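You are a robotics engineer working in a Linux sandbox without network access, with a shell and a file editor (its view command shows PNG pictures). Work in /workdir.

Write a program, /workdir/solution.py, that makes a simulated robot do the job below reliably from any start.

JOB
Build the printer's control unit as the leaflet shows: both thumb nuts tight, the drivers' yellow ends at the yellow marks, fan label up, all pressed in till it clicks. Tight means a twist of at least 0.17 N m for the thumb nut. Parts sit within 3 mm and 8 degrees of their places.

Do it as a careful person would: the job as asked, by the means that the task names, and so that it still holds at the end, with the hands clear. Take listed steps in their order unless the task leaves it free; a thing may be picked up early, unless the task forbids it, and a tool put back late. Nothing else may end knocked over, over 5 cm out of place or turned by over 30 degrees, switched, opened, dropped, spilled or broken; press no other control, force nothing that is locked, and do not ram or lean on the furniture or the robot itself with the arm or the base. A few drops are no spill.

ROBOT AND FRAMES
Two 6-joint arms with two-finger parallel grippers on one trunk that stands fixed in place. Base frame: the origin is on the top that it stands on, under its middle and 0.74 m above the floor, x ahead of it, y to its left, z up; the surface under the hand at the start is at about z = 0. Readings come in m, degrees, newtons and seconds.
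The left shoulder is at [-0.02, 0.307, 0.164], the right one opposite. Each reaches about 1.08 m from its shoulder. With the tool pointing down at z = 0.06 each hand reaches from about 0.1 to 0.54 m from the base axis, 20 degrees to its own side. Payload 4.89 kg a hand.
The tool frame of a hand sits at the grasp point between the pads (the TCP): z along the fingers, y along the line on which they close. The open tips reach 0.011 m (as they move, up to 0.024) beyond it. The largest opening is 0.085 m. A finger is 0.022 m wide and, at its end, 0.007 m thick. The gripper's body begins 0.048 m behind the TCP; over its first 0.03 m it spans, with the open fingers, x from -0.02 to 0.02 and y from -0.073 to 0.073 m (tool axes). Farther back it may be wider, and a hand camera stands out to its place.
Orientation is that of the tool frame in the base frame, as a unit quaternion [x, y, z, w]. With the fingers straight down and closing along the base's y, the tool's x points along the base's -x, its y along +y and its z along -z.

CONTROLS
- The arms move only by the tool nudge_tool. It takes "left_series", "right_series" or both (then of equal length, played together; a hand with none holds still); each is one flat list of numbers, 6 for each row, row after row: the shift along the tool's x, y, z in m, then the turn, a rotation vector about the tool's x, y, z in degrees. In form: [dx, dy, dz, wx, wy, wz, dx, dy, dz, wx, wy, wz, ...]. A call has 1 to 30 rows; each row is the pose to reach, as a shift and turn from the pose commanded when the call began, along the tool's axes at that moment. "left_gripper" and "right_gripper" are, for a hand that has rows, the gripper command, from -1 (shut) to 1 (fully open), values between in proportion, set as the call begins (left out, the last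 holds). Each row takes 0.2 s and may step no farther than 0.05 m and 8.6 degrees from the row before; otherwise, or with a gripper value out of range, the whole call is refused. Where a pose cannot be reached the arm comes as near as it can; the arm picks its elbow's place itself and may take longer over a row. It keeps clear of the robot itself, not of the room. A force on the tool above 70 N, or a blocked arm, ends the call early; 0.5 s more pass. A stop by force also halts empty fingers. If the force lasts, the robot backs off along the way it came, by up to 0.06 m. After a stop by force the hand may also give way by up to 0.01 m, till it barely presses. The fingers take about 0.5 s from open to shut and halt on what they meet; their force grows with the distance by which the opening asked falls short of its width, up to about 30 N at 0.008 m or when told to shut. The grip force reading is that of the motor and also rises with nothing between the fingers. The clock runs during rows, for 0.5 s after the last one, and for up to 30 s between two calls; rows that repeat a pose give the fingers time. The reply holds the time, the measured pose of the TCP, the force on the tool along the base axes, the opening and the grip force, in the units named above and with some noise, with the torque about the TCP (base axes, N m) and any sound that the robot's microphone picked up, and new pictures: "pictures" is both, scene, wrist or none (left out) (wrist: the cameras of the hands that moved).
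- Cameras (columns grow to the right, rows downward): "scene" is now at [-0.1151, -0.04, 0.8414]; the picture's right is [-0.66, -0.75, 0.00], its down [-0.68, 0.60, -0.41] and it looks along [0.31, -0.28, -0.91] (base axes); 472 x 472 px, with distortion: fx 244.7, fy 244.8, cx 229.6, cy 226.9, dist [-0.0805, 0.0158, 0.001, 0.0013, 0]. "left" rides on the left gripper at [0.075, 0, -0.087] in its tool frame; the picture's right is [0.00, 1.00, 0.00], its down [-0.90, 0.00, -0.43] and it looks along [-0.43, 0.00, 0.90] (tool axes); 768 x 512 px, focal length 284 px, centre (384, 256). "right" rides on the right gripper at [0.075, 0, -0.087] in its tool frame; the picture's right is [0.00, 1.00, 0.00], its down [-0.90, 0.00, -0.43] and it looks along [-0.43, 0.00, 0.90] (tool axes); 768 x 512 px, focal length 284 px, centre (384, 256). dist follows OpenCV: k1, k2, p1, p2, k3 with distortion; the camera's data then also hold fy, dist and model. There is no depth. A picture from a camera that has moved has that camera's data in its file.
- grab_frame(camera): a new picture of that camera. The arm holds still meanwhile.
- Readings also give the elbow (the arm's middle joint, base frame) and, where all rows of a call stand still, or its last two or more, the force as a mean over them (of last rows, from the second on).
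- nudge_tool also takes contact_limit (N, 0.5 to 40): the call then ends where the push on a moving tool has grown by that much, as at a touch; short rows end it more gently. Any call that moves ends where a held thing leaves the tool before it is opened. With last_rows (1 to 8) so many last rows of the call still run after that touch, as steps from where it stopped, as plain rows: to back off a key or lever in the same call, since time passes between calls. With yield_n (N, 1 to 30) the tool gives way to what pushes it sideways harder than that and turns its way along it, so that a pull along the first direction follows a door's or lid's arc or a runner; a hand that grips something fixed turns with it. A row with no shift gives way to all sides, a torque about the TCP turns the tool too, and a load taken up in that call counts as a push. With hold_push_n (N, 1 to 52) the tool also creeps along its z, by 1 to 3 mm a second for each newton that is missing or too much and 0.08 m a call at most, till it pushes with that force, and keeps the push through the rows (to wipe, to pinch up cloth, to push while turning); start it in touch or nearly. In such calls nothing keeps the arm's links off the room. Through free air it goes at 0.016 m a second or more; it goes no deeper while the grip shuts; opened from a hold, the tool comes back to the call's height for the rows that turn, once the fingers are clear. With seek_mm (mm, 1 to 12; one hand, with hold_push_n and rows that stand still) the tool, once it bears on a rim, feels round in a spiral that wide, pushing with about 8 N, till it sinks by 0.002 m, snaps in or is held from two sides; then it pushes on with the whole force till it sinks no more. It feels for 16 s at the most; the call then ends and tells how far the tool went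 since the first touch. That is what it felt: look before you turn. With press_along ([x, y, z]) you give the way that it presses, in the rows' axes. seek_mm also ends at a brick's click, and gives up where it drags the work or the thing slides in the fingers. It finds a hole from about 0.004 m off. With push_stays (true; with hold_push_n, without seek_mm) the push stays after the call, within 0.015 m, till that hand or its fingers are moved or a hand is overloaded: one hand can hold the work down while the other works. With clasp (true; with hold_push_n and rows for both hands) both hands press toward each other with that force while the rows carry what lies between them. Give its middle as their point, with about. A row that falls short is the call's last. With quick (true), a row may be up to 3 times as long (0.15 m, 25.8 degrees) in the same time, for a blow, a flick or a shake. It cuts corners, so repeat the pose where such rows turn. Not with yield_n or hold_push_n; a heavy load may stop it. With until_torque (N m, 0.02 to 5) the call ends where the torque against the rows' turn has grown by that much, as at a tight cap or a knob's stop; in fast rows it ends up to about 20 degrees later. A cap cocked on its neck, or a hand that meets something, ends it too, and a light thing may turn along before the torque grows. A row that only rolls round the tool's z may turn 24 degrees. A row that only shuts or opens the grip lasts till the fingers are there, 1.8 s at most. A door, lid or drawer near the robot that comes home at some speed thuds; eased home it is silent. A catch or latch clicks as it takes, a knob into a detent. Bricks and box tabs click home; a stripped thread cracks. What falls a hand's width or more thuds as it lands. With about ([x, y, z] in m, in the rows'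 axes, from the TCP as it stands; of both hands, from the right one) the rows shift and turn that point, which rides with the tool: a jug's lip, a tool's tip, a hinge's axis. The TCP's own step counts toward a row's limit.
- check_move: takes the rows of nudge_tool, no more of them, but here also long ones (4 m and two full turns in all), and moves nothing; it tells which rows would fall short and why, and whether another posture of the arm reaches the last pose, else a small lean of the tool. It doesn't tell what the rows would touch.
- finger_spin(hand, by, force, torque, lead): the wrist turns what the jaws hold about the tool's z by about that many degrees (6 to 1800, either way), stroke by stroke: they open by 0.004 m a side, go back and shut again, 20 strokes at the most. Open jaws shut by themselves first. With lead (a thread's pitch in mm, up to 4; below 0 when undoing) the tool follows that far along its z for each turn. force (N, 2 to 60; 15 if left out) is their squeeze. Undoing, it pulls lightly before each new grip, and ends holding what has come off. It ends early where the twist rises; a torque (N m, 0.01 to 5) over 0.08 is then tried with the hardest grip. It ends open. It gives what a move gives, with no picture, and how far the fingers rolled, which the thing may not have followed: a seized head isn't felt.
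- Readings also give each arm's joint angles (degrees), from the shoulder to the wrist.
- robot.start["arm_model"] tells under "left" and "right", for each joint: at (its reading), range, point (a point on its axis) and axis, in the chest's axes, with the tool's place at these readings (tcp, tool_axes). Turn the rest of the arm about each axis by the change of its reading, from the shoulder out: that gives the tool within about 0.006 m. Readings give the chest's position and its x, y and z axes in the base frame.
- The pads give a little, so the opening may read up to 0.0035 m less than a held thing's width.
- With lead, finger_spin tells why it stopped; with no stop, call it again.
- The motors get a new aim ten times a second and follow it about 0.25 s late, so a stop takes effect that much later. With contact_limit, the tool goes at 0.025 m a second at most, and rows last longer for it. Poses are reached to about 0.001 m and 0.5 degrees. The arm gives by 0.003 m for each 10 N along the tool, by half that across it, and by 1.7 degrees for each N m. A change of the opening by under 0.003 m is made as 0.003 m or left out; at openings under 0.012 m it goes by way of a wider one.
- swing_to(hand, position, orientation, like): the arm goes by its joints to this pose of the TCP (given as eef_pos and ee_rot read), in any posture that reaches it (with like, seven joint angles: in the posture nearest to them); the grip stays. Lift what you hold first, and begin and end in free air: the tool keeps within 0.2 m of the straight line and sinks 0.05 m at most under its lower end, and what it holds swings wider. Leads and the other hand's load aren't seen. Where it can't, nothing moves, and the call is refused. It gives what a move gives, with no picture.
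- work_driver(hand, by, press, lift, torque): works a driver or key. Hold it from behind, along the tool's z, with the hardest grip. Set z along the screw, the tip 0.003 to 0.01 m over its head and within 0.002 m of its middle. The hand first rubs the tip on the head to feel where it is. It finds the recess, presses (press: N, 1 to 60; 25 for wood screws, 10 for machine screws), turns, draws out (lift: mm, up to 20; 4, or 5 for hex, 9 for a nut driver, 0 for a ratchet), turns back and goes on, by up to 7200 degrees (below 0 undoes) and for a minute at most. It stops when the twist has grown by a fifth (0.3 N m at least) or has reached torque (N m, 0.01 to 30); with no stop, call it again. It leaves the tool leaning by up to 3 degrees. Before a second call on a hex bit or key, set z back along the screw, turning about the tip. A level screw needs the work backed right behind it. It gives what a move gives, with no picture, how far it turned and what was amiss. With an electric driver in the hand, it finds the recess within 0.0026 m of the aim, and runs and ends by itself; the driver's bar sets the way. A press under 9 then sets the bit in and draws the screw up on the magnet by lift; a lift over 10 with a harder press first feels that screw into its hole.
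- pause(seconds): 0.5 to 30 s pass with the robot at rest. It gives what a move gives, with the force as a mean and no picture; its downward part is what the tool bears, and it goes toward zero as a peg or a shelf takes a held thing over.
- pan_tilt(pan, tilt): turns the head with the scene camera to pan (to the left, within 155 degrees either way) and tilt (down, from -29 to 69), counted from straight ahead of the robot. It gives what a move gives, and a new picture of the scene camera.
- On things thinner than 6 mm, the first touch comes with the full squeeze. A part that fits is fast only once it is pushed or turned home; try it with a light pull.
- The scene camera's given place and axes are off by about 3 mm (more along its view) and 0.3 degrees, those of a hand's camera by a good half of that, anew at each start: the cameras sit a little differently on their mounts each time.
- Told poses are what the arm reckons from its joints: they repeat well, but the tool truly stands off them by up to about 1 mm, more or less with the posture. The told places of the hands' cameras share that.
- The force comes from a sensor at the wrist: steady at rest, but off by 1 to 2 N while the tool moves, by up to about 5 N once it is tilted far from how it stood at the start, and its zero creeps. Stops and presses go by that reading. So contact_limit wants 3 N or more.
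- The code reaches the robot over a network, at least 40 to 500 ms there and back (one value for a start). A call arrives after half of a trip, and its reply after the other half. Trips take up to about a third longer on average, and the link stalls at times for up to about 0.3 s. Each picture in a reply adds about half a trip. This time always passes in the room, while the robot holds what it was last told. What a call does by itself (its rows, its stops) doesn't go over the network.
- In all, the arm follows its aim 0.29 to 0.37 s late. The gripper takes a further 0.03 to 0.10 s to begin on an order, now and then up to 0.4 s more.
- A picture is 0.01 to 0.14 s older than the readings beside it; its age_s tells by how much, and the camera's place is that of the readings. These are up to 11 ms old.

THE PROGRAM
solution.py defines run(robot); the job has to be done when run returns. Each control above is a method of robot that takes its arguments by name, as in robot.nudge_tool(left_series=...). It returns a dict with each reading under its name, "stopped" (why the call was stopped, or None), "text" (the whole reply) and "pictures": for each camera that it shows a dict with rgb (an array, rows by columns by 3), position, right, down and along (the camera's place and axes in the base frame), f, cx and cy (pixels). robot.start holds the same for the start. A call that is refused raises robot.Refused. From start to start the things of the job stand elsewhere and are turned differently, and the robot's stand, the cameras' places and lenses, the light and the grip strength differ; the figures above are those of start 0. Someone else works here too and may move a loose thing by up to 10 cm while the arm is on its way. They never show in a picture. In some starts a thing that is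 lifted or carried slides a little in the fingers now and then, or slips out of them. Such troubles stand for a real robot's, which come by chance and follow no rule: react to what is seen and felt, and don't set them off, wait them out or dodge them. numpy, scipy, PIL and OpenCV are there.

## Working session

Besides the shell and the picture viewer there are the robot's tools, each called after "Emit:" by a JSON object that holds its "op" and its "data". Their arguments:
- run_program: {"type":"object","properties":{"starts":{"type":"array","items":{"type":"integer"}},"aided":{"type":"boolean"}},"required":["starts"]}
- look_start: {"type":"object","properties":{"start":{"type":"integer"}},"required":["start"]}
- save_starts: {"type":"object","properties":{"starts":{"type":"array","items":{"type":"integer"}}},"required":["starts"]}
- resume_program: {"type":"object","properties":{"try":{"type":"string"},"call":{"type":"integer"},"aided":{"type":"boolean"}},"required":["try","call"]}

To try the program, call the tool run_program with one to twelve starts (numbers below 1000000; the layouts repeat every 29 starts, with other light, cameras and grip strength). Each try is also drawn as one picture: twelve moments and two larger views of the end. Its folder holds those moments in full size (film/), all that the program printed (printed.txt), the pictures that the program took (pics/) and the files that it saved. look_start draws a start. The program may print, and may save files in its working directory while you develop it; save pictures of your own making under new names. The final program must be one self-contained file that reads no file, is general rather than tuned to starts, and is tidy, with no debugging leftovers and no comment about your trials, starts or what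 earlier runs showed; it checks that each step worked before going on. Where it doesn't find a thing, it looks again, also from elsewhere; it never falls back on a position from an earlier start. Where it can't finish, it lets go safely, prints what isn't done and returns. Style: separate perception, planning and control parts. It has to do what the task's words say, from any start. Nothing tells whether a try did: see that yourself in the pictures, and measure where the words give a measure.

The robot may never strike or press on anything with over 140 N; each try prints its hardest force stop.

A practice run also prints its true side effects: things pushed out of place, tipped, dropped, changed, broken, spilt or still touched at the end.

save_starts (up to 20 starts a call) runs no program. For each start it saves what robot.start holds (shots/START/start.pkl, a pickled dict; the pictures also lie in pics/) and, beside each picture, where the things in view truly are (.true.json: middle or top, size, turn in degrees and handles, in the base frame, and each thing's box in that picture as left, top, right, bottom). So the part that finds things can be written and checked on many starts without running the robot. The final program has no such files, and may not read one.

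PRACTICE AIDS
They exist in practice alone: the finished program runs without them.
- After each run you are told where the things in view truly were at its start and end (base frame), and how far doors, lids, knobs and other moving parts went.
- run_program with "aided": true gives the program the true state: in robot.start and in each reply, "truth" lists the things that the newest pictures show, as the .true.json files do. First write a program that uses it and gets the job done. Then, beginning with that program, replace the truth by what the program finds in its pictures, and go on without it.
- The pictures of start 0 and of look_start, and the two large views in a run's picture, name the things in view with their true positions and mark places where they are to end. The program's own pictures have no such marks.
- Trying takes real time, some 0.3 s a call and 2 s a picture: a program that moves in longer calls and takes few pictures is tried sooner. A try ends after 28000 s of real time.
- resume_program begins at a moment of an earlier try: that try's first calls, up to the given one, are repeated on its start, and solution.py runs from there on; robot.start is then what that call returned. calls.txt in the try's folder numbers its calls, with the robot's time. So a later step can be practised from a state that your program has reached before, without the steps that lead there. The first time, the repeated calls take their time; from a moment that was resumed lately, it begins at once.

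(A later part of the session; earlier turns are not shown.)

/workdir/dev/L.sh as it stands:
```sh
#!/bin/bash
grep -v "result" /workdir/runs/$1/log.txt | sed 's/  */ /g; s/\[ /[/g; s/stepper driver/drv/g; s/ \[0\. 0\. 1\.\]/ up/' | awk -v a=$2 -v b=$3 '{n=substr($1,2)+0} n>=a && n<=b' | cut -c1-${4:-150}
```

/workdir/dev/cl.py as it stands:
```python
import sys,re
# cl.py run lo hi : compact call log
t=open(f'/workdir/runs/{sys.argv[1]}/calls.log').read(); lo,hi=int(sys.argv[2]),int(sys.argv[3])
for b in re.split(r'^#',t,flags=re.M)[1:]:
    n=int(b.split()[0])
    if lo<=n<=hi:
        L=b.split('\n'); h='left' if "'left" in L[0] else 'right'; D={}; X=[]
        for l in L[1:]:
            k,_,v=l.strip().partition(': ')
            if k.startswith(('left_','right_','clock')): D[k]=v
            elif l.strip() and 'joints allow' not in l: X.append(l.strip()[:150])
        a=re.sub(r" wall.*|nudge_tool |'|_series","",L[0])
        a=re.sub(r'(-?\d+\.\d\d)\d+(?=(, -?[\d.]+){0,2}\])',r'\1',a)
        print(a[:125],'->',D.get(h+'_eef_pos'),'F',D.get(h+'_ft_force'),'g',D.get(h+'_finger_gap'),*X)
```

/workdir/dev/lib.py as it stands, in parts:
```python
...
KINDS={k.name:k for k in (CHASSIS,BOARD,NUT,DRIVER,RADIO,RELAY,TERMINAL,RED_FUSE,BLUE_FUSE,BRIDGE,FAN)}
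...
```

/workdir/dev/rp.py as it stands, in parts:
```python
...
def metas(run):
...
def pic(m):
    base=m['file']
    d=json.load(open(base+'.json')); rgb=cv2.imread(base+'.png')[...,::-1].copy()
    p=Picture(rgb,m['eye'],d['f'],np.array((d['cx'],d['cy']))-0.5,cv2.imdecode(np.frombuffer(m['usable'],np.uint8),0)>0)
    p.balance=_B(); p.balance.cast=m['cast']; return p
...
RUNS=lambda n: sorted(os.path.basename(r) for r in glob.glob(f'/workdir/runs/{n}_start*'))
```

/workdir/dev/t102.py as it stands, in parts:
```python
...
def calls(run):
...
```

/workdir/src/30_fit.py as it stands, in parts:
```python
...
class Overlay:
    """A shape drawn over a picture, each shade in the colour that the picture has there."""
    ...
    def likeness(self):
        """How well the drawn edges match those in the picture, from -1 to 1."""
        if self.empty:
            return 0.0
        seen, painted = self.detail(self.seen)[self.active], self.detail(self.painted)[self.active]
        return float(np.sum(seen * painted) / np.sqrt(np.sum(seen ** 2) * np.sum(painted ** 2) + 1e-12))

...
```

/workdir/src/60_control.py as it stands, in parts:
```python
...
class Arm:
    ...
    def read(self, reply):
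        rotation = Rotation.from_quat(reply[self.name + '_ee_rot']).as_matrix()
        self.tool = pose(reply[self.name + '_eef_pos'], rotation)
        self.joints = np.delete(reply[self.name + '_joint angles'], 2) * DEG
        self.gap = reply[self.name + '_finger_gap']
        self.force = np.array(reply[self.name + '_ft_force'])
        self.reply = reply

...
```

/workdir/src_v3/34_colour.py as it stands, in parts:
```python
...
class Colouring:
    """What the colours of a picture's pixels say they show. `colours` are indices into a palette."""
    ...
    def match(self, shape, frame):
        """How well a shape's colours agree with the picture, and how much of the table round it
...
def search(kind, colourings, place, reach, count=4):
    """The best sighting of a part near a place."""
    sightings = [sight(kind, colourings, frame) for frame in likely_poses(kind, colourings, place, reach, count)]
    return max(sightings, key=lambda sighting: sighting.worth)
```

View /workdir/v/a.png

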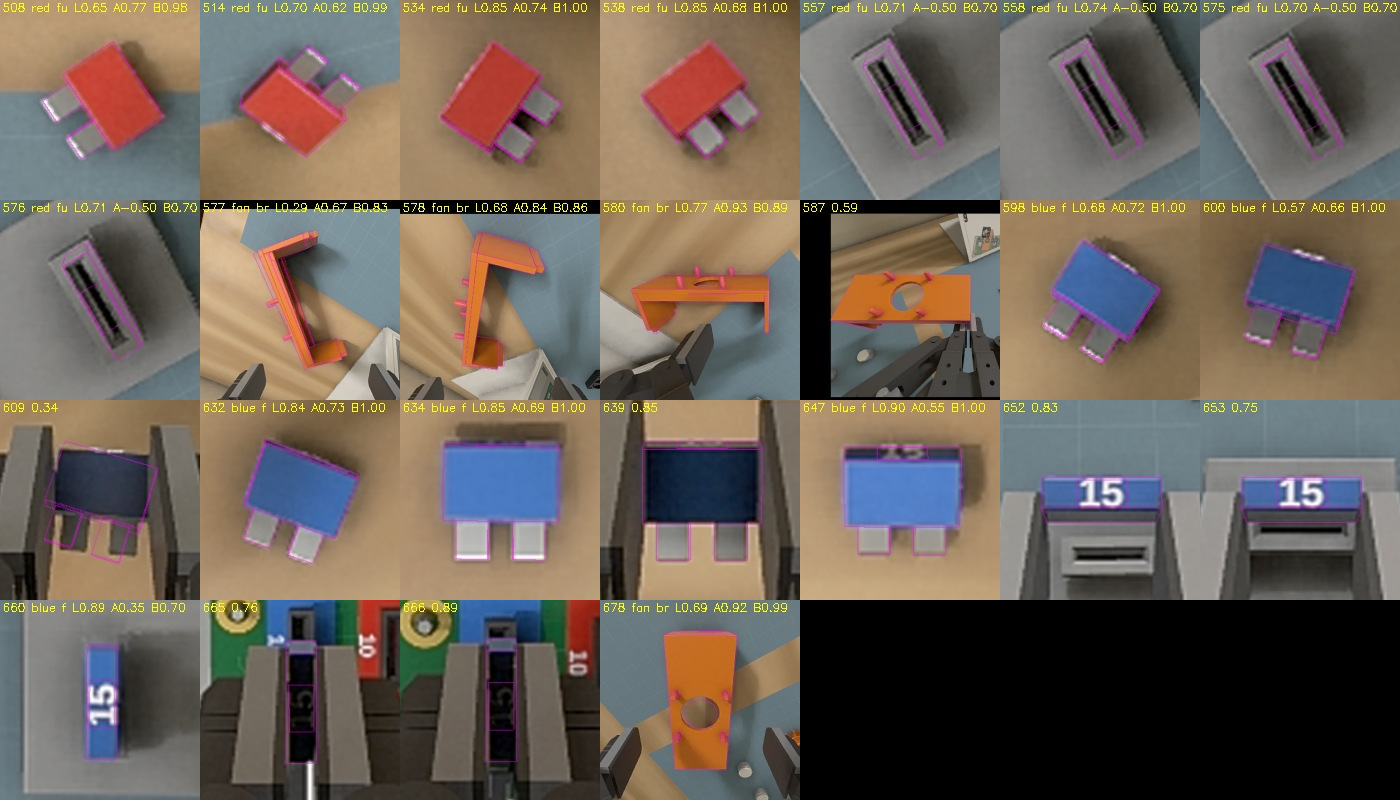

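```bash
cd /workdir; cat > dev/t150.py <<'E'
exec(open('/workdir/dev/rp.py').read())
for run in RUNS('029')+RUNS('027'):
    try: ms=metas(run)
    except Exception as e: continue
    for m in ms:
        if m['tag']=='hand' and KINDS[m['kind']].is_large:
            k=KINDS[m['kind']]; p=pic(m); f=m['tool']@(m['expected'] if m['frame'] is None else m['frame'])
            l=Overlay(p,k.marks,f).likeness()
            if l<0.47: print(run,m['n'],m['kind'],m['frame'] is None,round(l,2),np.round(Colouring(p).match(k.shape,f),2))
E
python dev/t150.py; python dev/tiles.py 029_start286 500 610 see,hand 280 5; sed -n '/^def rough_grasps/,/^class /p' src/50_planning.py; python dev/cl.py 029_start280 515 518 | cut -c1-200
```

```text
029_start269 642 fan bridge False 0.45 [0.9  0.14]
029_start269 643 fan bridge False 0.46 [0.91 0.12]
029_start279 801 fan bridge False 0.45 [0.86 0.2 ]
029_start279 802 fan bridge False 0.47 [0.87 0.19]
029_start281 654 fan bridge False 0.46 [0.88 0.13]
029_start282 582 fan bridge False 0.43 [0.91 0.19]
029_start283 559 fan bridge True 0.24 [0.79 0.53]
029_start283 562 fan bridge False 0.42 [0.82 1.  ]
029_start283 611 fan bridge True 0.24 [0.79 0.54]
029_start283 614 fan bridge True 0.32 [0.79 1.  ]
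029_start283 643 fan bridge True 0.23 [0.79 0.55]
029_start283 646 fan bridge False 0.41 [0.82 1.  ]
029_start284 641 fan bridge False 0.46 [0.86 0.11]
029_start286 506 fan bridge True -0.0 [0.6  0.29]
029_start286 539 fan bridge True 0.0 [0.78 0.48]
029_start286 577 fan bridge True 0.23 [0.73 0.8 ]
029_start286 618 fan bridge False 0.44 [0.9  0.12]
029_start286 619 fan bridge False 0.43 [0.91 0.14]
029_start287 559 fan bridge True 0.18 [0.86 0.54]
029_start287 562 fan bridge False 0.4 [0.84 1.  ]
029_start287 592 fan bridge True 0.21 [0.87 0.53]
029_start287 595 fan bridge True 0.37 [0.84 1.  ]
029_start287 626 fan bridge True 0.21 [0.87 0.54]
029_start287 630 fan bridge True 0.34 [0.84 0.99]
029_start287 661 fan bridge True 0.25 [0.87 0.53]
029_start287 665 fan bridge True 0.34 [0.84 0.99]
029_start289 563 fan bridge False 0.46 [0.9  0.15]
027_start204 73 board True 0.07 [0.23 0.58]
027_start204 74 board True 0.07 [0.23 0.13]
027_start205 22 board False 0.39 [0.34 0.42]
027_start205 23 board True 0.31 [0.34 0.37]
027_start206 213 board False 0.41 [0.49 0.34]
027_start206 214 board False 0.42 [0.5  0.31]
027_start207 26 board True 0.25 [0.28 0.93]
027_start210 23 board True 0.21 [0.35 0.74]
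027_start214 22 board True 0.23 [0.05 0.32]
027_start214 23 board True 0.15 [0.1  0.09]
027_start214 80 fan bridge True 0.41 [0.87 0.79]
def rough_grasps(thing, terrain):
    """Pinches from all sides, as deep as the terrain allows, for a part whose handles are out of reach."""
    middle = apply(thing.frame, thing.kind.shape.mass_centre)
    points = apply(thing.frame, edge_points(thing.kind.shape, 2 * MM))
    found = []
    for heading, tilt in itertools.product(np.arange(24) * 15 * DEG, np.array([0, 18, -18, 35, -35, 50, -50]) * DEG):
        tool = hand_pose(middle, heading, tilt)
        across = apply(inverse(tool), points)[:, 1]
        width, reach = np.ptp(across), fingertip_reach(min(np.ptp(across), FULL_GAP))
        if width > FULL_GAP - 2 * SIDE_ROOM:
            continue
        tool = tool @ pose((0, across.min() + width / 2, 5 * MM - reach))
        jaws = [(x, y, reach) for x in (-9 * MM, 0, 9 * MM) for y in np.linspace(-width / 2, width / 2, 12)]
        room = min(terrain.room_at_work(tool, width + 2 * SIDE_ROOM), terrain.room(apply(tool, jaws), 'fingers'))
        tool = shifted(tool, UP * max(1 * MM - room, 0))
        local = apply(inverse(tool), points)
        pinched = local[(np.abs(local[:, 0]) < PAD_WIDTH / 2) & (local[:, 2] < reach)]
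        area = cv2.contourArea(cv2.convexHull(np.float32(pinched[:, ::2] / MM))) * MM ** 2 if len(pinched) > 2 else 0
        if area > 25 * MM ** 2:
            askew = 1 - np.abs(tool[:3, 1] @ thing.frame[:3, :2]).max()
            found.append((3 * askew + 60 * MM ** 2 / area + 0.3 * abs(tilt),
                          Grasp(inverse(thing.frame) @ tool, width, area, True)))
    return [grasp for _, grasp in sorted(found, key=lambda entry: entry[0])]


def table_floor(kind, frame):
    """The floor that the table makes under a part, raised by a little room for the fingers."""
    up = kind.rest_of(frame)[2, :3]
    heights = kind.shape.vertices @ up
    return tuple(np.round(up, 4)), round(heights.min() + min(0.14 * np.ptp(heights), 1.5 * MM), 5)


def lean_of(tool):
    return np.arccos(np.clip(-tool[2, 2], -1, 1))


def backed_off(tool, kind):
    """The pose from which open fingers slide onto a part."""
    return tool @ pose((0, 0, -np.clip(kind.shape.radius, 30 * MM, 75 * MM)))


def lookout(tool, terrain):
    """A pose behind a grasp from which the hand camera looks down on the part."""
    if tool[2, 0] < 0:
        tool = pose(tool[:3, 3], axes_from(-UP, tool[:3, 1]))
    return terrain.lifted(tool @ pose((0, 0, -40 * MM)), hand_points(FULL_GAP))


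def allowed_shortfall(kind):
    """How far above its seat a part may be let go, to be pressed home from the top."""
    return 0 if kind in (BOARD, NUT) else kind.fit.travel - 3.5 * MM


class Transfer(namedtuple('Transfer', 'arm grasp target final cost')):
515 {left: 11 rows [0.0228, 0.0008, 0.0237, 0.29, -49.99, 0.77], quick: True, left_gripper: -0.22061459784259374} -> [0.2082, -0.3498, 0.0431] F [0.8, 0.9, 0.2] g 0.0333 hardest press of base, trunk o
516 {left: 8 rows [0.0001, -0.0001, 0.0303, 0.03, 0.00, -0.05], contact_limit: 8} -> [0.1867, -0.3438, 0.0236] F [1.0, 0.9, 0.0] g 0.0333 hardest press of base, trunk or arm so far: 83 N stops so far:
517 {left: 1 rows [0.0, 0.0, 0.0, 0.0, 0.0, 0.0], left_gripper: -1.0} -> [0.1865, -0.3437, 0.024] F [3.1, 0.6, 2.3] g 0.0 hardest press of base, trunk or arm so far: 83 N stops so far: 1
518 {left: 1 rows [0.0, 0.0, 0.0, 0.0, 0.0, 0.0], left_gripper: -0.8823529411764706} -> [0.1859, -0.3441, 0.0239] F [1.9, 0.8, 2.5] g 0.0059 hardest press of base, trunk or arm so far: 83 N stops so f
```

View /workdir/v/a.png

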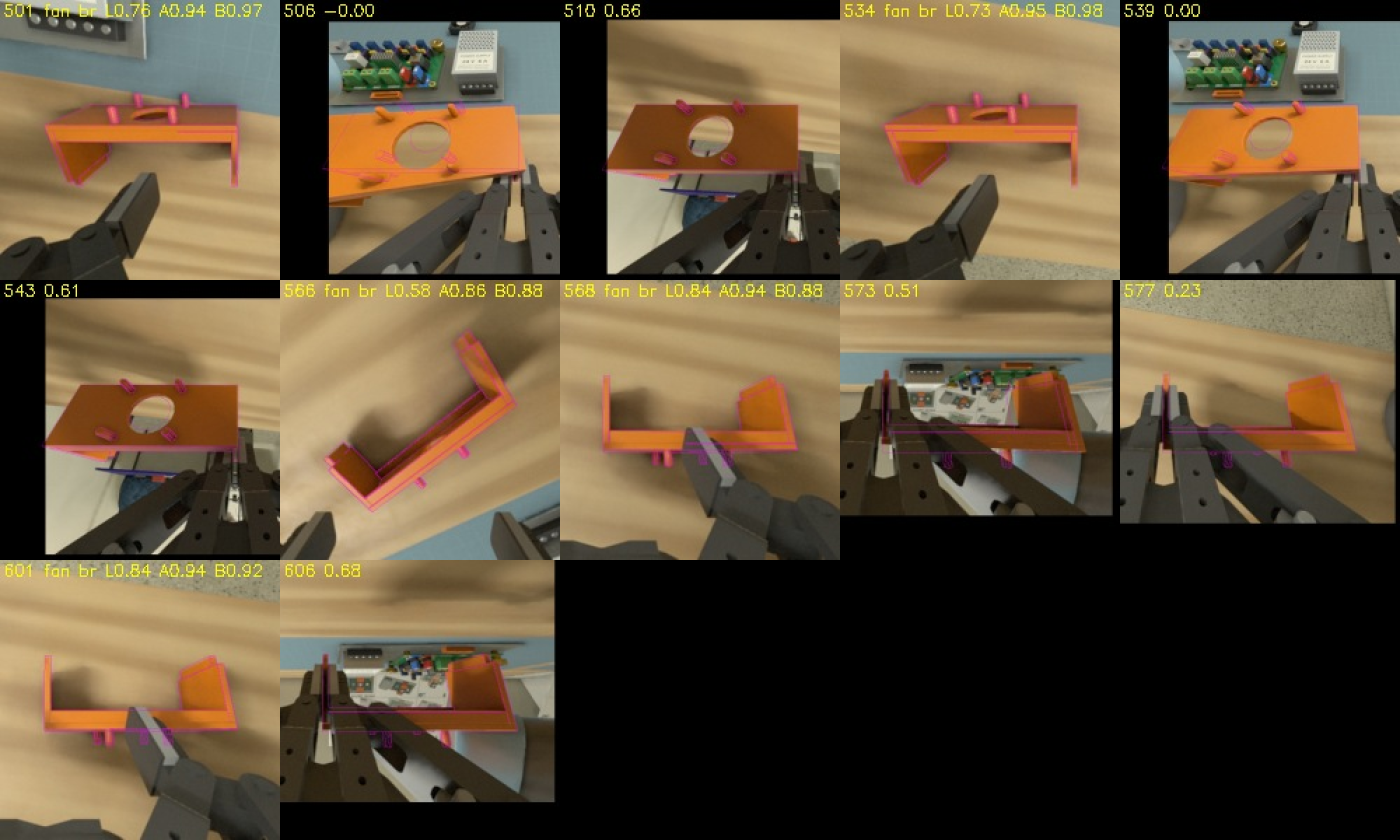

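```bash
cd /workdir; sed -n '/^class TransferPlanner/,/^def plan_route/p' src/50_planning.py
```

```text
class TransferPlanner:
    """Finds the next pick and place that brings a part nearer to one of some seats. A part that can't
    go there at once is set down in between: turned, stood up, or where the other arm reaches it."""
    HEADINGS = np.arange(12) * 30 * DEG

    def __init__(self, arms, scene, thing, seats, margin):
        self.arms, self.thing, self.kind, self.seats, self.margin = arms, thing, thing.kind, seats, margin
        self.terrain, self.whole_terrain = scene.terrain(without=thing), scene.terrain()
        self.outline, self.known = edge_points(self.kind.shape, 12 * MM), {}
        self.rests = {table_floor(self.kind, rest @ twin): rest @ twin
                      for rest in self.kind.firm_rests for twin in self.kind.twins[::-1]}
        radius = min(self.kind.shape.radius, 55 * MM) + 15 * MM
        on_the_way, between_arms = (2 * thing.centre[:2] + seats[0][:2, 3]) / 3, (0.33, 0)
        self.spots = self.terrain.free_spots(radius, [on_the_way, on_the_way, between_arms] * 5, scene.arm_bases)

    def room(self, arm, tool, gap):
        """The room under an arm that works at this pose; -inf where it can't get there from above."""
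        key = arm.name, tool.round(5).tobytes(), gap
            self.known[key] = -np.inf
            low, high = (arm.chain.solve(shifted(tool, UP * lift), 6 * DEG) for lift in (0, 70 * MM))
            barred = any(self.margin >= margin and distance(tool, other) < 12 * MM and angle_between(tool, other) < 9 * DEG
                         for margin, other in arm.barred)
            if not barred and low is not None and high is not None and np.abs(high - low).max() < 45 * DEG:
                room, spheres = self.terrain.room_at_work(tool, gap), arm.chain.spheres(low)
                if (room > -self.kind.fit.travel and self.terrain.room_for_links(spheres) > 0
                        and all(robot_room(s, arm.other.parked) > self.margin for s in (spheres, arm.chain.spheres(high)))):
                    self.known[key] = room

    def can_pick(self, source, arm, grasp):
        return self.room(arm, source @ grasp.frame, grasp.width + 2 * SIDE_ROOM) >= 0

    def strain(self, grasp, *places):
        """A cost for small contact areas and for leaning."""
        return 25 * MM ** 2 / grasp.area + 0.4 * max(lean_of(place @ grasp.frame) for place in places)

    def seatings(self, floor):
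        """Transfers that suit a seat, best with the camera looking down on it, for a part that lies on
        this floor. Only fuses can't stand first."""
        if floor not in self.known:
            fit, found = self.kind.fit, self.known.setdefault(floor, [])
            levels = (fit.floor, fit.top - 6.8 * MM) if floor[0][2] > 0.99 else (fit.floor, 2 * MM) * (self.kind in FUSES)
            grasps = [grasp for level in levels for grasp in grasps_between(self.kind, floor, ((0, 0, 1), level))]
            for grasp, arm, seat, twin in itertools.product(grasps, self.arms, self.seats, self.kind.twins):
                tool = seat @ twin @ grasp.frame
                if tool[2, 0] > -0.4 and (self.kind is not NUT or lean_of(tool) < 2 * DEG):
                    short = max(0, *(-self.room(arm, tool, grasp.width + 2 * room) for room in (0, RELEASE_ROOM)))
                    cost = lean_of(tool) + 4 * max(-tool[2, 0], 0) + 0.3 * (short > 0) + 50 * short
                    if short <= allowed_shortfall(self.kind):
                        found.append(Transfer(arm, grasp, seat @ twin, True, cost))
        return self.known[floor]

    def into_seat(self, source):
        found = [option._replace(cost=option.cost + self.strain(option.grasp, source, option.target))
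                 for option in self.seatings(table_floor(self.kind, source)) if self.can_pick(source, *option[:2])]
        return sorted(found, key=lambda transfer: transfer.cost)

    def fits(self, arm, grasp, target):
        return self.can_pick(target, arm, grasp) and self.terrain.has_room_for(apply(target, self.outline))

    def via_table(self, source, spots, stops):
        """Transfers to the table from which the seat takes at most `stops` more set-downs."""
        options = [(self.strain(grasp, source, rest), arm, grasp, rest)
                   for floor, rest in self.rests.items() if stops or self.seatings(floor)
                   for grasp in grasps_between(self.kind, table_floor(self.kind, source), floor)
                   for arm in self.arms if self.can_pick(source, arm, grasp)]
        for spot in spots:
            found = []
            for (strain, arm, grasp, rest), heading in itertools.product(options, self.HEADINGS):
                target = flat_pose(*spot, 0, heading) @ rest
                if self.fits(arm, grasp, target):
                    cost = strain + self.cost_to_go(target, stops) + 0.1 * angle_between(source, target)
                    found.append(Transfer(arm, grasp, target, False, cost))
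            yield from sorted((t for t in found if np.isfinite(t.cost)), key=lambda transfer: transfer.cost)[:8]

    def cost_to_go(self, source, stops):
        key = source.round(4).tobytes(), stops
            nearby = sorted(self.spots, key=lambda spot: np.linalg.norm(spot - source[:2, 3]))[:1]
            onward = self.via_table(source, nearby, stops - 1) if stops else iter(self.into_seat(source))
            self.known[key] = getattr(next(onward, None), 'cost', np.inf)

    def open_places(self, arm, grasp, pitch=0):
        """Places where a hand can put the part down as it lies now, or pitched by some degrees."""
        rotation = (self.thing.frame @ grasp.frame)[:3, :3] @ turn(1, pitch * DEG) @ grasp.frame[:3, :3].T
        lying = shifted(grounded(self.kind.shape, rotation), UP * MM)
        places = (flat_pose(*spot, 0, heading) @ lying
                  for spot in self.spots for heading in sorted(wrap(self.HEADINGS), key=abs))
        return (place for place in places if self.fits(arm, grasp, place))

    def into_the_open(self, source):
        """Transfers that only get a part out of a tight place, or tip it out of an awkward pose."""
        for pitch, grasp, arm in itertools.product((0, 60, -60), rough_grasps(self.thing, self.terrain), self.arms):
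            if self.can_pick(source, arm, grasp):
                useful = (place for place in self.open_places(arm, grasp, pitch)
                          if any(np.isfinite(self.cost_to_go(self.kind.settled(place), stops)) for stops in (0, 1)))
                for place in itertools.islice(useful, 0, 7, 3):
                    yield Transfer(arm, grasp, place, False, 0)

    def presses(self):
        """(arm, tool) with which the fingertips bear on top of the seated part."""
        fit, seat = self.kind.fit, self.seats[0]
        top = seat[:3, 3] + UP * fit.top
        for tilt, arm, heading in itertools.product((0, 12, -12, 25, -25, 35), self.arms, range(0, 360, 90)):
            tool = hand_pose(top, yaw_of(seat) + heading * DEG, tilt * DEG)
            pad = apply(tool, [(x, 0, z) for z, x in pad_outline(fingertip_reach(fit.spread))])
            tool = shifted(tool, top - pad[pad[:, 2] < pad[:, 2].min() + 0.1 * MM].mean(0))
            if self.room(arm, tool, fit.spread) >= -1.5 * MM:
                yield arm, tool

    def is_passable(self, transfer):
        """Whether the arm has a way for each leg of a transfer."""
        arm, grasp, terrain = transfer.arm, transfer.grasp, self.whole_terrain
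        pick, place = self.thing.frame @ grasp.frame, transfer.target @ grasp.frame
        view, empty = lookout(pick, terrain), hand_points(FULL_GAP)
        legs = ((view, backed_off(pick, self.kind), hand_points(grasp.width + 2 * SIDE_ROOM)), (arm.aim, view, empty),
                (arm.park_pose, backed_off(place, self.kind), empty),
                (pick, place, hand_points(grasp.width, apply(inverse(grasp.frame), self.outline))))
        for start, goal, points in legs:
            key = arm.name, start.round(5).tobytes(), goal.round(5).tobytes()
                self.known[key] = plan_route(arm.chain, start, goal, terrain, points, arm.other.parked, self.margin)
            if self.known[key] is None:
                return False
        return True

    def next_transfer(self, is_welcome):
        """Of the transfers that are welcome, the one that needs the fewest set-downs; or None."""
        source = self.thing.frame
        if not any(map(self.seatings, [table_floor(self.kind, source), *self.rests])):
            return None
        ways = [self.via_table(source, self.spots, 0), self.via_table(source, self.spots[:8], 1), self.into_the_open(source)]
        if not self.thing.stray:
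            ways.insert(0, self.into_seat(source))
        elif not self.kind.is_large:
            ways = ways[2:]
        return next(filter(self.is_passable, filter(is_welcome, itertools.chain(*ways))), None)

    def out_of_the_way(self):
        """A transfer that clears the place where the part is now; or None."""
        spots = [spot for spot in self.spots if np.linalg.norm(spot - self.thing.centre[:2]) > 0.16]
        transfers = (transfer for stops in (0, 1) for transfer in self.via_table(self.thing.frame, spots, stops))
        return next(filter(self.is_passable, transfers), None)


def upper_envelope(values):
    """The lowest concave sequence that is nowhere under the values."""
    out = np.array(values, float)
    for i, j in itertools.combinations(range(len(out)), 2):
        out[i:j + 1] = np.maximum(out[i:j + 1], np.linspace(values[i], values[j], j - i + 1))
    return out


def plan_route(chain, start, goal, terrain, points, other_arm, margin):
```

```bash
cd /workdir; for d in runs/029_start* runs/028_start*; do python - $d <<'E'
import sys,re
d=sys.argv[1]; last=None; out=[]
for l in open(d+'/calls.log'):
    if l.startswith('#'): n=l.split()[0]
    m=re.search(r'hardest press of base, trunk or arm so far: (\d+) N',l)
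    if m and m[1]!=last: out.append((n,m[1])); last=m[1]
print(d,out)
E
done; grep -A14 "^#515 " runs/029_start280/calls.log | cut -c1-200; python dev/cl.py 029_start286 504 508 | cut -c1-260; sed -n '/^class Terrain/,/^def hand_points/p' src/50_planning.py | head -120
```

```text
runs/029_start269 []
runs/029_start279 []
runs/029_start280 [('#176', '83')]
runs/029_start281 [('#285', '31')]
runs/029_start282 []
runs/029_start283 []
runs/029_start284 []
runs/029_start285 []
runs/029_start286 [('#506', '52'), ('#507', '67')]
runs/029_start287 []
runs/029_start288 []
runs/029_start289 []
runs/028_start233 []
runs/028_start234 []
runs/028_start235 []
runs/028_start237 []
runs/028_start238 []
runs/028_start239 []
runs/028_start240 []
runs/028_start243 []
runs/028_start245 []
runs/028_start246 []
runs/028_start248 []
runs/028_start249 []
#515 nudge_tool {'left_series': '11 rows [0.0228, 0.0008, 0.0237, 0.2954, -49.9913, 0.7721]', 'quick': True, 'left_gripper': -0.22061459784259374} wall 3.6 total 2648
    clock: 1745.0
    left_eef_pos: [0.2082, -0.3498, 0.0431]
    left_ee_rot: [0.898, -0.125, -0.419, -0.057]
    left_ft_force: [0.8, 0.9, 0.2]
    left_mean force: [0.89, 0.59, -0.08]
    left_torque: [-0.1, 0.02, 0.09]
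    left_finger_gap: 0.0333
    left_grasp_force: 0.1
    right_eef_pos: [-0.2925, -0.6672, 0.2601]
    right_ee_rot: [0.783, 0.622, 0.0, -0.001]
    right_ft_force: [1.0, 0.0, -0.6]
    right_mean force: [1.1, 0.1, -0.51]
    right_torque: [0.01, 0.12, -0.02]
    right_finger_gap: 0.0851
504 {right: 1 rows [0.0, 0.0, 0.0, 0.0, 0.0, 0.0], right_gripper: -1.0} -> [0.2024, -0.774, 0.0575] F [-0.1, 2.0, 0.5] g 0.0038
505 {right: 3 rows [-0.0131, 0.0, -0.0151, 0.0, 0.0, 0.0]} -> [0.2024, -0.7741, 0.0774] F [-0.2, 1.7, -0.9] g 0.0038
506 {right: 14 rows [-0.0752, -0.0856, 0.054, -0.71, 89.70, 10.05], quick: True, pictures: wrist} -> [0.093, -0.7182, 0.086] F [-9.9, -54.2, -6.8] g 0.0084 the right upper arm leant on something, up to 52 N hardest press of base, trunk or arm so far: 52 N
507 {right: 12 rows [-0.0244, -0.014, 0.0279, 0.33, 0.59, -0.73], contact_limit: 8} -> [0.09, -0.7213, 0.0864] F [-4.4, -17.5, 3.8] g 0.0084 the right upper arm leant on something, up to 67 N hardest press of base, trunk or arm so far: 67 N stopped in row 2 (r
508 check_move {right: 1 rows [0.0225, -0.0003, -0.0199, -0.0, -0.0, -0.0]} -> None F None g None every row is in reach
class Terrain:
    """How high the things on the table stand, as maps that are grown by various radii."""
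    FINE, STEP, LINK_BALL = MAP_CELL / 4, 0.1 * MM, ((6, 50), (10, 45), (13, 35), (15, 20))

    def __init__(self, clutter, things):
        clutter = np.uint16(clutter / self.STEP)
        drawn, tops = np.zeros(np.multiply(clutter.shape, 4), np.uint16), []
        for thing in things:
            for piece in thing.kind.shape.pieces:
                corners = apply(thing.frame, [(x, y, z) for z in (piece.z0, piece.z1) for x, y in piece.outline])
                tops.append((corners[:, 2].max() / self.STEP, (corners[:, :2] - MAP_LOW) / self.FINE - 0.5))
        for top, cells in sorted(tops, key=lambda entry: entry[0]):
            cv2.fillConvexPoly(drawn, cv2.convexHull(np.int32(cells[:, ::-1] * 16)), float(top), shift=4)
        fine = np.maximum(drawn, cv2.resize(clutter, drawn.shape[::-1], interpolation=cv2.INTER_NEAREST))
        self.coarse = cv2.dilate(fine, np.ones((4, 4)), anchor=(0, 0))[::4, ::4].copy()
        self.maps = {'fingers': (cv2.dilate(fine, disc(1)), self.FINE), 'body': (cv2.dilate(fine, disc(4)), self.FINE),
                     'core': (cv2.erode(fine, disc(2)), self.FINE),
                     'parts': (cv2.dilate(self.coarse, disc(4)), MAP_CELL),
                     'travel': (np.maximum(cv2.dilate(self.coarse, disc(5)), 40 * MM / self.STEP), MAP_CELL),
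                     'links': (np.max([cv2.dilate(self.coarse, disc(cells)) + lift * MM / self.STEP
                                       for cells, lift in self.LINK_BALL], 0), MAP_CELL)}

    def room(self, points, layer):
        """How far the lowest of these points is above a map."""
        heights, cell = self.maps[layer]
        cells = ((points[..., :2] - MAP_LOW) / cell).astype(int)
        under = heights.take(cells[..., 0] * heights.shape[1] + cells[..., 1], mode='clip')
        return np.min(points[..., 2] - self.STEP * under, -1)

    def rest_lifts(self, points):
        """The least and the most by which a thing with these points has to be raised to rest on what is there."""
        return -self.room(points, 'core'), -self.room(points, 'fingers')

    def room_at_work(self, tool, gap):
        fingers, body = (apply(tool, points) for points in gripper_points(round(gap / MM)))
        return min(self.room(fingers, 'fingers') - 0.3 * MM, self.room(body, 'body') - 2.5 * MM)

    def has_room_for(self, points):
        """Whether a part with these points would lie on bare table."""
        return inside_work_area(points).all() and self.room(points * (1, 1, 0), 'parts') > -1 * MM

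    def room_in_travel(self, tool, points):
        return self.room(apply(tool, points), 'travel') - 15 * MM

    def lifted(self, tool, points):
        """The pose, raised if these points of the tool are too low for travel."""
        return shifted(tool, UP * max(-self.room_in_travel(tool, points), 0))

    def room_for_links(self, spheres):
        return self.room(np.vstack(spheres[1:3])[:, :3], 'links')

    def free_spots(self, radius, wishes, arm_bases):
        """For each wished point in turn a place near it with bare table all round; they are spread
        out, and not close to the arms' bases."""
        room = ndimage.distance_transform_edt(self.coarse < 1 * MM / self.STEP) * MAP_CELL
        usable = (room > radius) & inside_work_area(MAP_POINTS, 0.05) & (MAP_POINTS[..., 0] > 0.08)
        for base in arm_bases:
            usable &= np.linalg.norm(MAP_POINTS - base[:2], axis=2) > 0.23
        points, bonus, spots = MAP_POINTS[usable], 4 * np.minimum(room[usable], radius + 0.05), []
        for wish in wishes:
            if len(points):
                spots.append(points[np.argmin(np.linalg.norm(points - wish, axis=1) - bonus)])
                apart = np.linalg.norm(points - spots[-1], axis=1) > 0.085
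                points, bonus = points[apart], bonus[apart]
        return spots


SIDE_WALL, WIDE, NARROW, LAST_RESORT = 0.615, 14 * MM, -2 * MM, -9 * MM
CAMERA_POST = np.array([(-0.09, 0, z, 0.063) for z in np.arange(0, 0.9, 0.06)] + [(-0.04, 0, 0.04, 0.04)])


def sphere_room(a, b):
    return np.min(np.linalg.norm(a[:, None, :3] - b[:, :3], axis=2) - a[:, 3:] - b[:, 3])


def robot_room(spheres, other_arm):
    """How far an arm keeps from itself, the camera post, the other arm and the side wall."""
    trunk, outer, arm = spheres[0], np.vstack(spheres[2:]), np.vstack(spheres)
    return min(sphere_room(trunk, outer) + 4 * MM, sphere_room(outer, CAMERA_POST) - 28 * MM,
               sphere_room(arm, np.vstack([CAMERA_POST, other_arm])), SIDE_WALL - np.max(arm[:, 1] + arm[:, 3]))


Grasp = namedtuple('Grasp', 'frame width area rough', defaults=[False])
SIDE_ROOM, RELEASE_ROOM = 4 * MM, 2.5 * MM


def pad_position(kind, handle, approach, floors):
    """Fingertip positions, the best first, at which a pad covers much of a handle, keeps above
    the floors (up, level) and misses the rest of the part; with the area covered."""
    axis, plane = handle.axis, [1 - handle.axis, 2]
    basis = np.array([approach[plane], (-approach[2], approach[plane[0]])])

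    def grid(low, high, steps):
        return np.stack(np.meshgrid(*np.linspace(low, high, steps).T), -1).reshape(-1, 2)

    def covered(points, margin):
        along, across = np.moveaxis(np.float32(points @ basis.T) - np.float32(tips @ basis.T)[:, None], -1, 0)
        along, across = along - margin, np.abs(across) - PAD_WIDTH / 2 - margin
        return (along < 0) & (across < 0) & (along + across < -0.6 * PAD_CORNER)

    low, high = handle.low[plane], handle.high[plane]
    tips = grid(low - 10 * MM, high + 10 * MM, 56)
    for up, level in floors:
        tips = tips[tips @ up[plane] + np.min(pad_outline(0) @ basis @ up[plane]) > level]
    for piece in kind.shape.pieces:
        a, b = np.append(piece.outline.min(0), piece.z0), np.append(piece.outline.max(0), piece.z1)
        if any(a[axis] < end and b[axis] > start for start, end in (
                (handle.low[axis] - 15 * MM, handle.low[axis] - 0.3 * MM),
                (handle.high[axis] + 0.3 * MM, handle.high[axis] + 15 * MM))):
            tips = tips[~covered(grid(a[plane], b[plane], 9), 1 * MM).any(1)]
    if not len(tips):
        return []
    area = covered(grid(low + (high - low) / 24, high - (high - low) / 24, 12), 0).mean(1) * np.prod(high - low)
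    depth, offset = basis @ (tips - (low + high) / 2).T
    ample = min(np.prod(high - low), 3.5e-4)
    order = np.argsort(-1.2 * np.minimum(area / ample, 1) + 8 * depth + 12 * np.abs(offset))
    return [(tips[i], area[i]) for i in order[:150:3] if area[i] > min(30 * MM ** 2, 0.2 * ample)]


def pierces(shape, points):
```

```bash
cd /workdir; sed -n '/^class Scene/,/^def fit_in_hand/p' src/40_scene.py; sed -n '/^class Chain/,$p' src/20_models.py; sed -n '/^def plan_route/,$p' src/50_planning.py
```

```text
class Scene:
    """What is known of the table: the unit as far as it is built, loose things and clutter."""

    def __init__(self, arm_bases):
        self.arm_bases, self.survey, self.clutter = arm_bases, None, unsurveyed_heights()
        self.unit, self.done, self.loose, self.guesses = None, [], [], {}

    def remap(self, pictures):
        """Start anew from pictures of the whole table; tells whether the chassis is known.
        If it can't be made out, something may have fallen on it."""
        survey, kind = Survey([Colouring(picture) for picture in pictures], self.arm_bases), unit_kind(self.done)
        views = survey.views(kind, self.unit.centre) if self.unit else None
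        sightings = itertools.chain([sight(kind, views, self.unit.frame)] if views else [], survey.sightings(kind))
        found = next((sighting for sighting in sightings if sighting.worth > 1.55), self.unit)
        if found is None:
            return False
        self.survey, self.unit, self.loose, self.guesses = survey, Thing(kind, found.frame), [], {}
        self.explain(self.unit)
        for kind in (BOARD, BRIDGE, STAND):
            found = None if any(step.kind is kind for step in self.done) else next(survey.sightings(kind), None)
            if found and found.worth > 1.9:
                self.add(Thing(kind, found.frame))
        return True

    def suspects(self, kind):
        """Things that may be of a kind and haven't been looked at closely yet."""
        if kind not in self.guesses:
            self.guesses[kind] = self.survey.sightings(kind)
        for guess in self.guesses[kind]:
            yield Thing(kind, guess.frame)
        for stand, holder in itertools.product(self.known(STAND), HOLDERS * (kind in FUSES)):
            yield Thing(kind, stand.seat(holder), raised=True)

    def known(self, kind):
        return [thing for thing in self.loose if thing.kind is kind]

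    def add(self, thing):
        self.loose.append(thing)
        self.explain(thing)

    def explain(self, thing):
        self.survey.explain([thing])
        self.clutter = self.survey.heights()

    def learn(self, picture):
        colouring = Colouring(picture)
        self.survey.carve(colouring)
        self.clutter = self.survey.heights()
        return colouring

    def tick_off(self, step):
        self.done.append(step)
        self.unit.kind = unit_kind(self.done)

    def take_back(self):
        self.done.pop()
        self.unit.kind = unit_kind(self.done)

    def terrain(self, without=None):
        things = self.loose + [self.unit] * (self.unit is not None)
        return Terrain(self.clutter, [thing for thing in things if thing is not without])


def fit_in_hand(kind, colouring, tool, expected, up):
class Chain:
    """The kinematics of one arm, with its elbow up and its wrist not flipped."""
    UPPER, FORE, DROP, OFFSET, TOOL = 0.425, 0.392, 0.1, 0.134, 0.242

    def __init__(self, name, start):
        model = start['arm_model'][name]
        self.side = 1 if name == 'right' else -1
        self.shoulder = np.add(start['chest position'], model['point'][0])
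        self.limits = np.delete(model['range'], 2, 0) * DEG
        self.flange = np.array([[-1, 0, 0], [0, 0, self.side], [0, self.side, 0]])

    def _joints_in_plane(self, q):
        """The elbow, the forearm's end and the wrist centre as (outward, sideways, up)."""
        pitch = q[1] + q[2] - q[3]
        elbow = self.UPPER * np.array([np.sin(q[1]), 0, np.cos(q[1])])
        end = elbow + self.FORE * np.array([np.sin(q[1] + q[2]), 0, np.cos(q[1] + q[2])])
        return elbow, end, end + (self.DROP * np.cos(pitch), self.side * self.OFFSET, -self.DROP * np.sin(pitch))

    def tool(self, q):
        plane = turn(2, self.side * q[0])
        rotation = plane @ turn(1, q[1] + q[2] - q[3]) @ turn(0, -self.side * q[4]) @ turn(1, q[5]) @ self.flange
        wrist = self.shoulder + plane @ self._joints_in_plane(q)[2]
        return pose(wrist + self.TOOL * rotation[:, 2], rotation)

    def solve(self, frame, margin=0.0):
        """The joint angles for a pose of the tool, or None."""
        wrist = frame[:3, 3] - self.TOOL * frame[:3, 2] - self.shoulder
        outward_squared = wrist[0] ** 2 + wrist[1] ** 2 - self.OFFSET ** 2
        if outward_squared < 0.07 ** 2:
            return None
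        outward = np.sqrt(outward_squared)
        heading = wrap(np.arctan2(wrist[1], wrist[0]) - np.arctan2(self.side * self.OFFSET, outward))
        local = turn(2, -heading) @ frame[:3, :3]
        bend, pitch = np.arccos(np.clip(self.side * local[1, 2], -1, 1)), np.arctan2(-local[0, 2], -local[2, 2])
        x, z = outward - self.DROP * np.cos(pitch), wrist[2] + self.DROP * np.sin(pitch)
        cosine = (x * x + z * z - self.UPPER ** 2 - self.FORE ** 2) / (2 * self.UPPER * self.FORE)
        elbow = np.arccos(np.clip(cosine, -1, 1))
        if abs(elbow - 88 * DEG) > 72 * DEG - margin / 2 or abs(bend - 90 * DEG) > 77 * DEG - margin / 2:
            return None
        lift = np.arctan2(x, z) - np.arctan2(self.FORE * np.sin(elbow), self.UPPER + self.FORE * cosine)
        roll = (turn(1, pitch) @ turn(0, -self.side * bend)).T @ local @ self.flange.T
        q = np.array([self.side * heading, lift, elbow, (lift + elbow - pitch + np.pi / 2) % (2 * np.pi) - np.pi / 2,
                      bend, np.arctan2(roll[0, 2], roll[0, 0])])
        return q if np.all(q > self.limits[:, 0] + margin) and np.all(q < self.limits[:, 1] - margin) else None

    def spheres(self, q):
        """Rows of (x, y, z, radius) round the base and upper arm, the forearm, the wrist and the hand."""
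        def row(a, b, count, radius):
            share = np.arange(count)[:, None] / (count - 1)
            return np.column_stack([a + share * np.subtract(b, a), np.full(count, radius)])

        def moved(frame, *rows):
            rows = np.vstack(rows)
            return np.column_stack([apply(frame, rows[:, :3]), rows[:, 3]])

        elbow, end, wrist = self._joints_in_plane(q)
        plane, aside = pose(self.shoulder, turn(2, self.side * q[0])), np.array([0, self.side * self.OFFSET, 0])
        return (moved(plane, row((0, 0, -0.16), (0, 0, 0), 5, 0.064), row(0.4 * aside, 1.15 * aside, 3, 0.068),
                      row(aside, elbow + aside, 10, 0.068)),
                moved(plane, row(elbow, end, 10, 0.06)),
                moved(plane, row(end, end + aside, 4, 0.058), row(end + aside, wrist, 3, 0.05)),
                moved(self.tool(q), row((0, 0, -0.27), (0, 0, -0.11), 5, 0.045),
                      [(0.08, 0, -0.1, 0.048), (-0.045, 0, -0.1, 0.036)],
                      row((0, -0.062, -0.085), (0, -0.046, 0), 3, 0.034),
                      row((0, 0.062, -0.085), (0, 0.046, 0), 3, 0.034)))
def plan_route(chain, start, goal, terrain, points, other_arm, margin):
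    """Tool poses from over the start to over the goal, straight or round the arm's base, and
    lifted where they have to be; or None. The points stand for the hand and what it holds."""
    def sweep(first, last, straight):
        count = int(np.max(np.abs(last - first) * (3, 3, 3, 2, 2, 1)) / (9 * DEG)) + 2
        tools = [chain.tool(q) for q in np.linspace(first, last, count)]
        line = np.linspace(tools[0][:3, 3], tools[-1][:3, 3], count)
        return [pose(position, tool[:3, :3]) for position, tool in zip(line, tools)] if straight else tools

    def lift_for(tool):
        q = chain.solve(tool)
        links = terrain.room_for_links(chain.spheres(q)) - 10 * MM if q is not None else np.inf
        return max(min(margin, 0) - min(terrain.room_in_travel(tool, points), links), 0)

    def lifted(tools):
        lifts = upper_envelope([lift_for(tool) for tool in tools])
        tools = [shifted(tool, UP * lift) for tool, lift in zip(tools, lifts)]
        joints = [chain.solve(tool) for tool in tools]
        if any(q is None for q in joints) or np.abs(np.diff(joints, axis=0)).max() > 30 * DEG:
            return None
        return tools if all(robot_room(chain.spheres(q), other_arm) > margin for q in joints[1:]) else None

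    starts = (shifted(start, step * MM * unit(chain.shoulder - start[:3, 3])) for step in (0, 15, -15))
    start = next((tool for tool in starts if chain.solve(tool) is not None), start)
    first, last = (chain.solve(shifted(tool, UP * lift_for(tool))) for tool in (start, goal))
    arrival = chain.solve(goal)
    if any(q is None for q in (first, last, arrival)):
        return None
    if terrain.room_for_links(chain.spheres(arrival)) < 2 * min(margin, 0):
        return None
    middle = (first + last) / 2
    detours = [np.array([heading, lift * DEG, elbow * DEG, (lift + elbow) * DEG, 90 * DEG, middle[5]])
               for lift, elbow in ((-5, 115), (-15, 110), (5, 95), (-5, 85)) for heading in (middle[0], 0)]
    routes = itertools.chain(
        (sweep(first, last, straight) for straight in (True, False)),
        (sweep(first, detour, straight) + sweep(detour, last, straight)[1:]
         for detour in detours for straight in (True, False)))
    return next(filter(None, map(lifted, routes)), None)


def hand_points(gap, load=None):
    points = np.vstack(gripper_points(round(gap / MM)))[::3]
    return points if load is None else np.vstack([points, load])


def hand_pose(position, heading, tilt=0.0):
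    """The fingers pointing down; at heading 0 the camera is on the robot's side."""
    return pose(position, turn(2, heading) @ np.diag([-1.0, 1, -1]) @ turn(1, tilt))


SURVEY_VIEWS = [(name, hand_pose((x, y, 0.3), heading * DEG, tilt * DEG)) for name, x, y, heading, tilt in (
    ('left', 0.5, 0.0, 0, 0), ('left', 0.2, 0.0, 0, 0), ('left', 0.3, 0.1, -90, 20), ('left', 0.5, 0.2, 45, 20),
    ('right', 0.4, -0.2, 45, 20), ('right', 0.4, -0.5, -45, 20), ('right', 0.4, -0.7, -45, 20),
    ('right', 0.5, -0.8, 45, 20), ('right', 0.3, -0.9, -90, 20))]


def views_of(point, reach, arms, terrain, avoid=None):
    """(arm, tool) from which a camera sees a point from about this far above, the handiest first.
    With `avoid`, the camera keeps away from that position."""
    options = []
    for arm, heading, tilt, slant in itertools.product(arms, np.arange(12) * 30 * DEG, (0, 25, -25), (12, 28)):
        tool = hand_pose((0, 0, 0), heading, tilt * DEG)
        ray = tool[:3, :3] @ turn(1, -slant * DEG)[:, 2]
        tool = shifted(tool, point - reach * ray - apply(tool, arm.camera.mount[:3, 3]))
        q = arm.chain.solve(tool, 8 * DEG)
        if q is not None and (avoid is None or np.linalg.norm(point - reach * ray - avoid) > 0.4 * reach):
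            lift = max(-terrain.room_in_travel(tool, hand_points(FULL_GAP)), 0)
            cost = 2 * np.arccos(-ray[2]) + 0.01 * abs(tilt) + 25 * lift + 0.3 * np.abs(q - arm.joints).max()
            options.append((cost + 0.5 * (not arm.other.is_parked()), arm, shifted(tool, UP * lift)))
    for _, arm, tool in sorted(options, key=lambda option: option[0]):
        q = arm.chain.solve(tool, 8 * DEG)
        if q is not None and terrain.room_for_links(arm.chain.spheres(q)) > 0:
            if robot_room(arm.chain.spheres(q), arm.other.parked) > 20 * MM:
                yield arm, tool
```

```bash
cd /workdir; python dev/cl.py 029_start280 173 178 | cut -c1-420; dev/L.sh 029_start280 160 182 170; python dev/cl.py 029_start281 283 287 | cut -c1-420; dev/L.sh 029_start281 275 290 170; grep -A22 "^#176 " runs/029_start280/calls.log | tail -9; grep -h "leant\|leaned" runs/02[5-9]_start*/calls.log | sed 's/[0-9]* N//' | sort | uniq -c; grep -l "leant" runs/02[5-9]_start*/calls.log
```

```text
173 {right: 1 rows [0.0, 0.0, 0.0, 0.0, 0.0, 0.0], right_gripper: -1.0} -> [0.399, -0.7838, 0.026] F [1.4, -1.2, 0.6] g 0.0205
174 {right: 3 rows [-0.0131, -0.0001, -0.0151, 0.0, 0.0, 0.0]} -> [0.3986, -0.783, 0.0456] F [1.7, -0.3, -0.3] g 0.0205
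175 {right: 13 rows [-0.0466, 0.0004, -0.0027, -0.20, 96.81, -0.14], quick: True, pictures: wrist} -> [0.3987, -0.7501, 0.0783] F [0.0, -0.1, -1.1] g 0.0205
176 {right: 12 rows [-0.0433, 0.0002, 0.0289, 0.01, -0.09, 0.14], contact_limit: 8} -> [0.3938, -0.7478, 0.041] F [0.2, -0.2, -2.1] g 0.0205 the right forearm leant on something, up to 83 N hardest press of base, trunk or arm so far: 83 N stops so far: 1 stopped in row 12 (right hand): the arm was blocked (forearm on something outside); the commanded pose is now the measured one
177 check_move {right: 1 rows [0.025, -0.0002, -0.0165, -0.0, -0.0, -0.0]} -> None F None g None every row is in reach
178 {right: 4 rows [0.025, -0.0002, -0.0165, 0.0, 0.0, 0.0]} -> [0.3939, -0.7481, 0.0708] F [0.5, 0.3, -1.7] g 0.0205 hardest press of base, trunk or arm so far: 83 N stops so far: 1
[162 839s] picked 0.0205
[163 842s] inhand driver 0.75 [-0.6 -0. -0. ] [-0. -0. 0.]
[165 848s] let_go driver foot z -0.3 F [0.6 -0.5 -0.1]
[167 851s] plan driver right table lean 41 56 w 20.7 area 26 [0.3983 -0.77 ] 0.3s
[170 855s] see driver L0.74 A0.52 B1.00 OK [0.3992 -0.77 0.0073] [0.99 -0. -0.12] [0. -0.9 0.3] [-0.2 0. 0. ] [('drv', [-0.2, 1.0, -0.3], 97)]
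[174 865s] picked 0.0205
[175 868s] inhand driver 0.87 [-0. -0.1 -0. ] [0. 0. 0.]
[176 873s] TROUBLE the right hand met something ['carry_out', 'move_on', 'set_down', 'reach', 'creep']
[179 879s] inhand driver 0.68 [0.1 -0.1 0.1] [-0. 0. -0.]
[181 885s] let_go driver foot z 0.2 F [0.8 -0.1 0.6]
283 {right: 7 rows [-0.0162, -0.001, 0.0215, -0.62, 0.00, 0.42], quick: True, right_gripper: -0.14076124088179653} -> [0.3701, -0.0098, 0.0425] F [2.2, 2.4, -1.5] g 0.0373
284 {right: 7 rows [-0.0002, -0.0004, 0.0297, -0.04, 0.00, -0.01], contact_limit: 8} -> [0.3921, -0.0027, 0.0238] F [0.5, 1.9, -1.6] g 0.0373 the right forearm leant on something, up to 7 N
285 {right: 1 rows [0.0, 0.0, 0.0, 0.0, 0.0, 0.0], right_gripper: -1.0} -> [0.3926, -0.0037, 0.024] F [2.6, 1.2, -0.6] g 0.0248 the right forearm leant on something, up to 31 N hardest press of base, trunk or arm so far: 31 N
286 {right: 3 rows [0.0153, 0.0, -0.0128, 0.0, 0.0, 0.0]} -> [0.3915, -0.0036, 0.043] F [1.4, 2.7, -2.3] g 0.0248 the right forearm leant on something, up to 5 N hardest press of base, trunk or arm so far: 31 N
287 {right: 15 rows [0.0167, -0.129, -0.0586, -82.27, -45.01, 124.34], quick: True} -> [0.3269, 0.1135, 0.0935] F [-0.1, -1.8, -1.6] g 0.0244 hardest press of base, trunk or arm so far: 31 N
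[276 962s] let_go radio foot z -0.3 F [0.4 0.2 -0.1]
[278 965s] plan radio right table ROUGH lean 50 50 w 28.5 area 409 [0.3055 0.1598] 14.7s
[282 990s] see radio L0.87 A0.54 B1.00 OK [0.4071 0.0039 0.0097] [-0. 0.98 -0.17] [1.2 -0.1 -0.7] [0. -0.8 0.1] [('radio module', [0.9, 0.1, -0.7], 100)]
[286 997s] picked 0.0248
[288 1004s] inhand radio 0.54 [-0.2 -0.9 0.5] [0. 0. -0.]
[290 1010s] let_go radio foot z -0.4 F [0.1 -1.4 -0.7]
    the right forearm leant on something, up to 83 N
    hardest press of base, trunk or arm so far: 83 N
    stops so far: 1
    stopped in row 12 (right hand): the arm was blocked (forearm on something outside); the commanded pose is now the measured one
#177 check_move {'right_series': '1 rows [0.025, -0.0002, -0.0165, -0.0, -0.0, -0.0]'} wall 0.4 total 1414
    every row is in reach
#178 nudge_tool {'right_series': '4 rows [0.025, -0.0002, -0.0165, 0.0, 0.0, 0.0]'} wall 2.7 total 1417
    clock: 875.0
    left_eef_pos: [0.3882, 0.3302, 0.3074]
      3     the left forearm leant on something, up to 
      5     the right forearm leant on something, up to 
     19     the right upper arm leant on something, up to 
runs/025_start178/calls.log
runs/025_start199/calls.log
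runs/027_start205/calls.log
runs/028_start234/calls.log
runs/029_start280/calls.log
runs/029_start281/calls.log
runs/029_start286/calls.log
```

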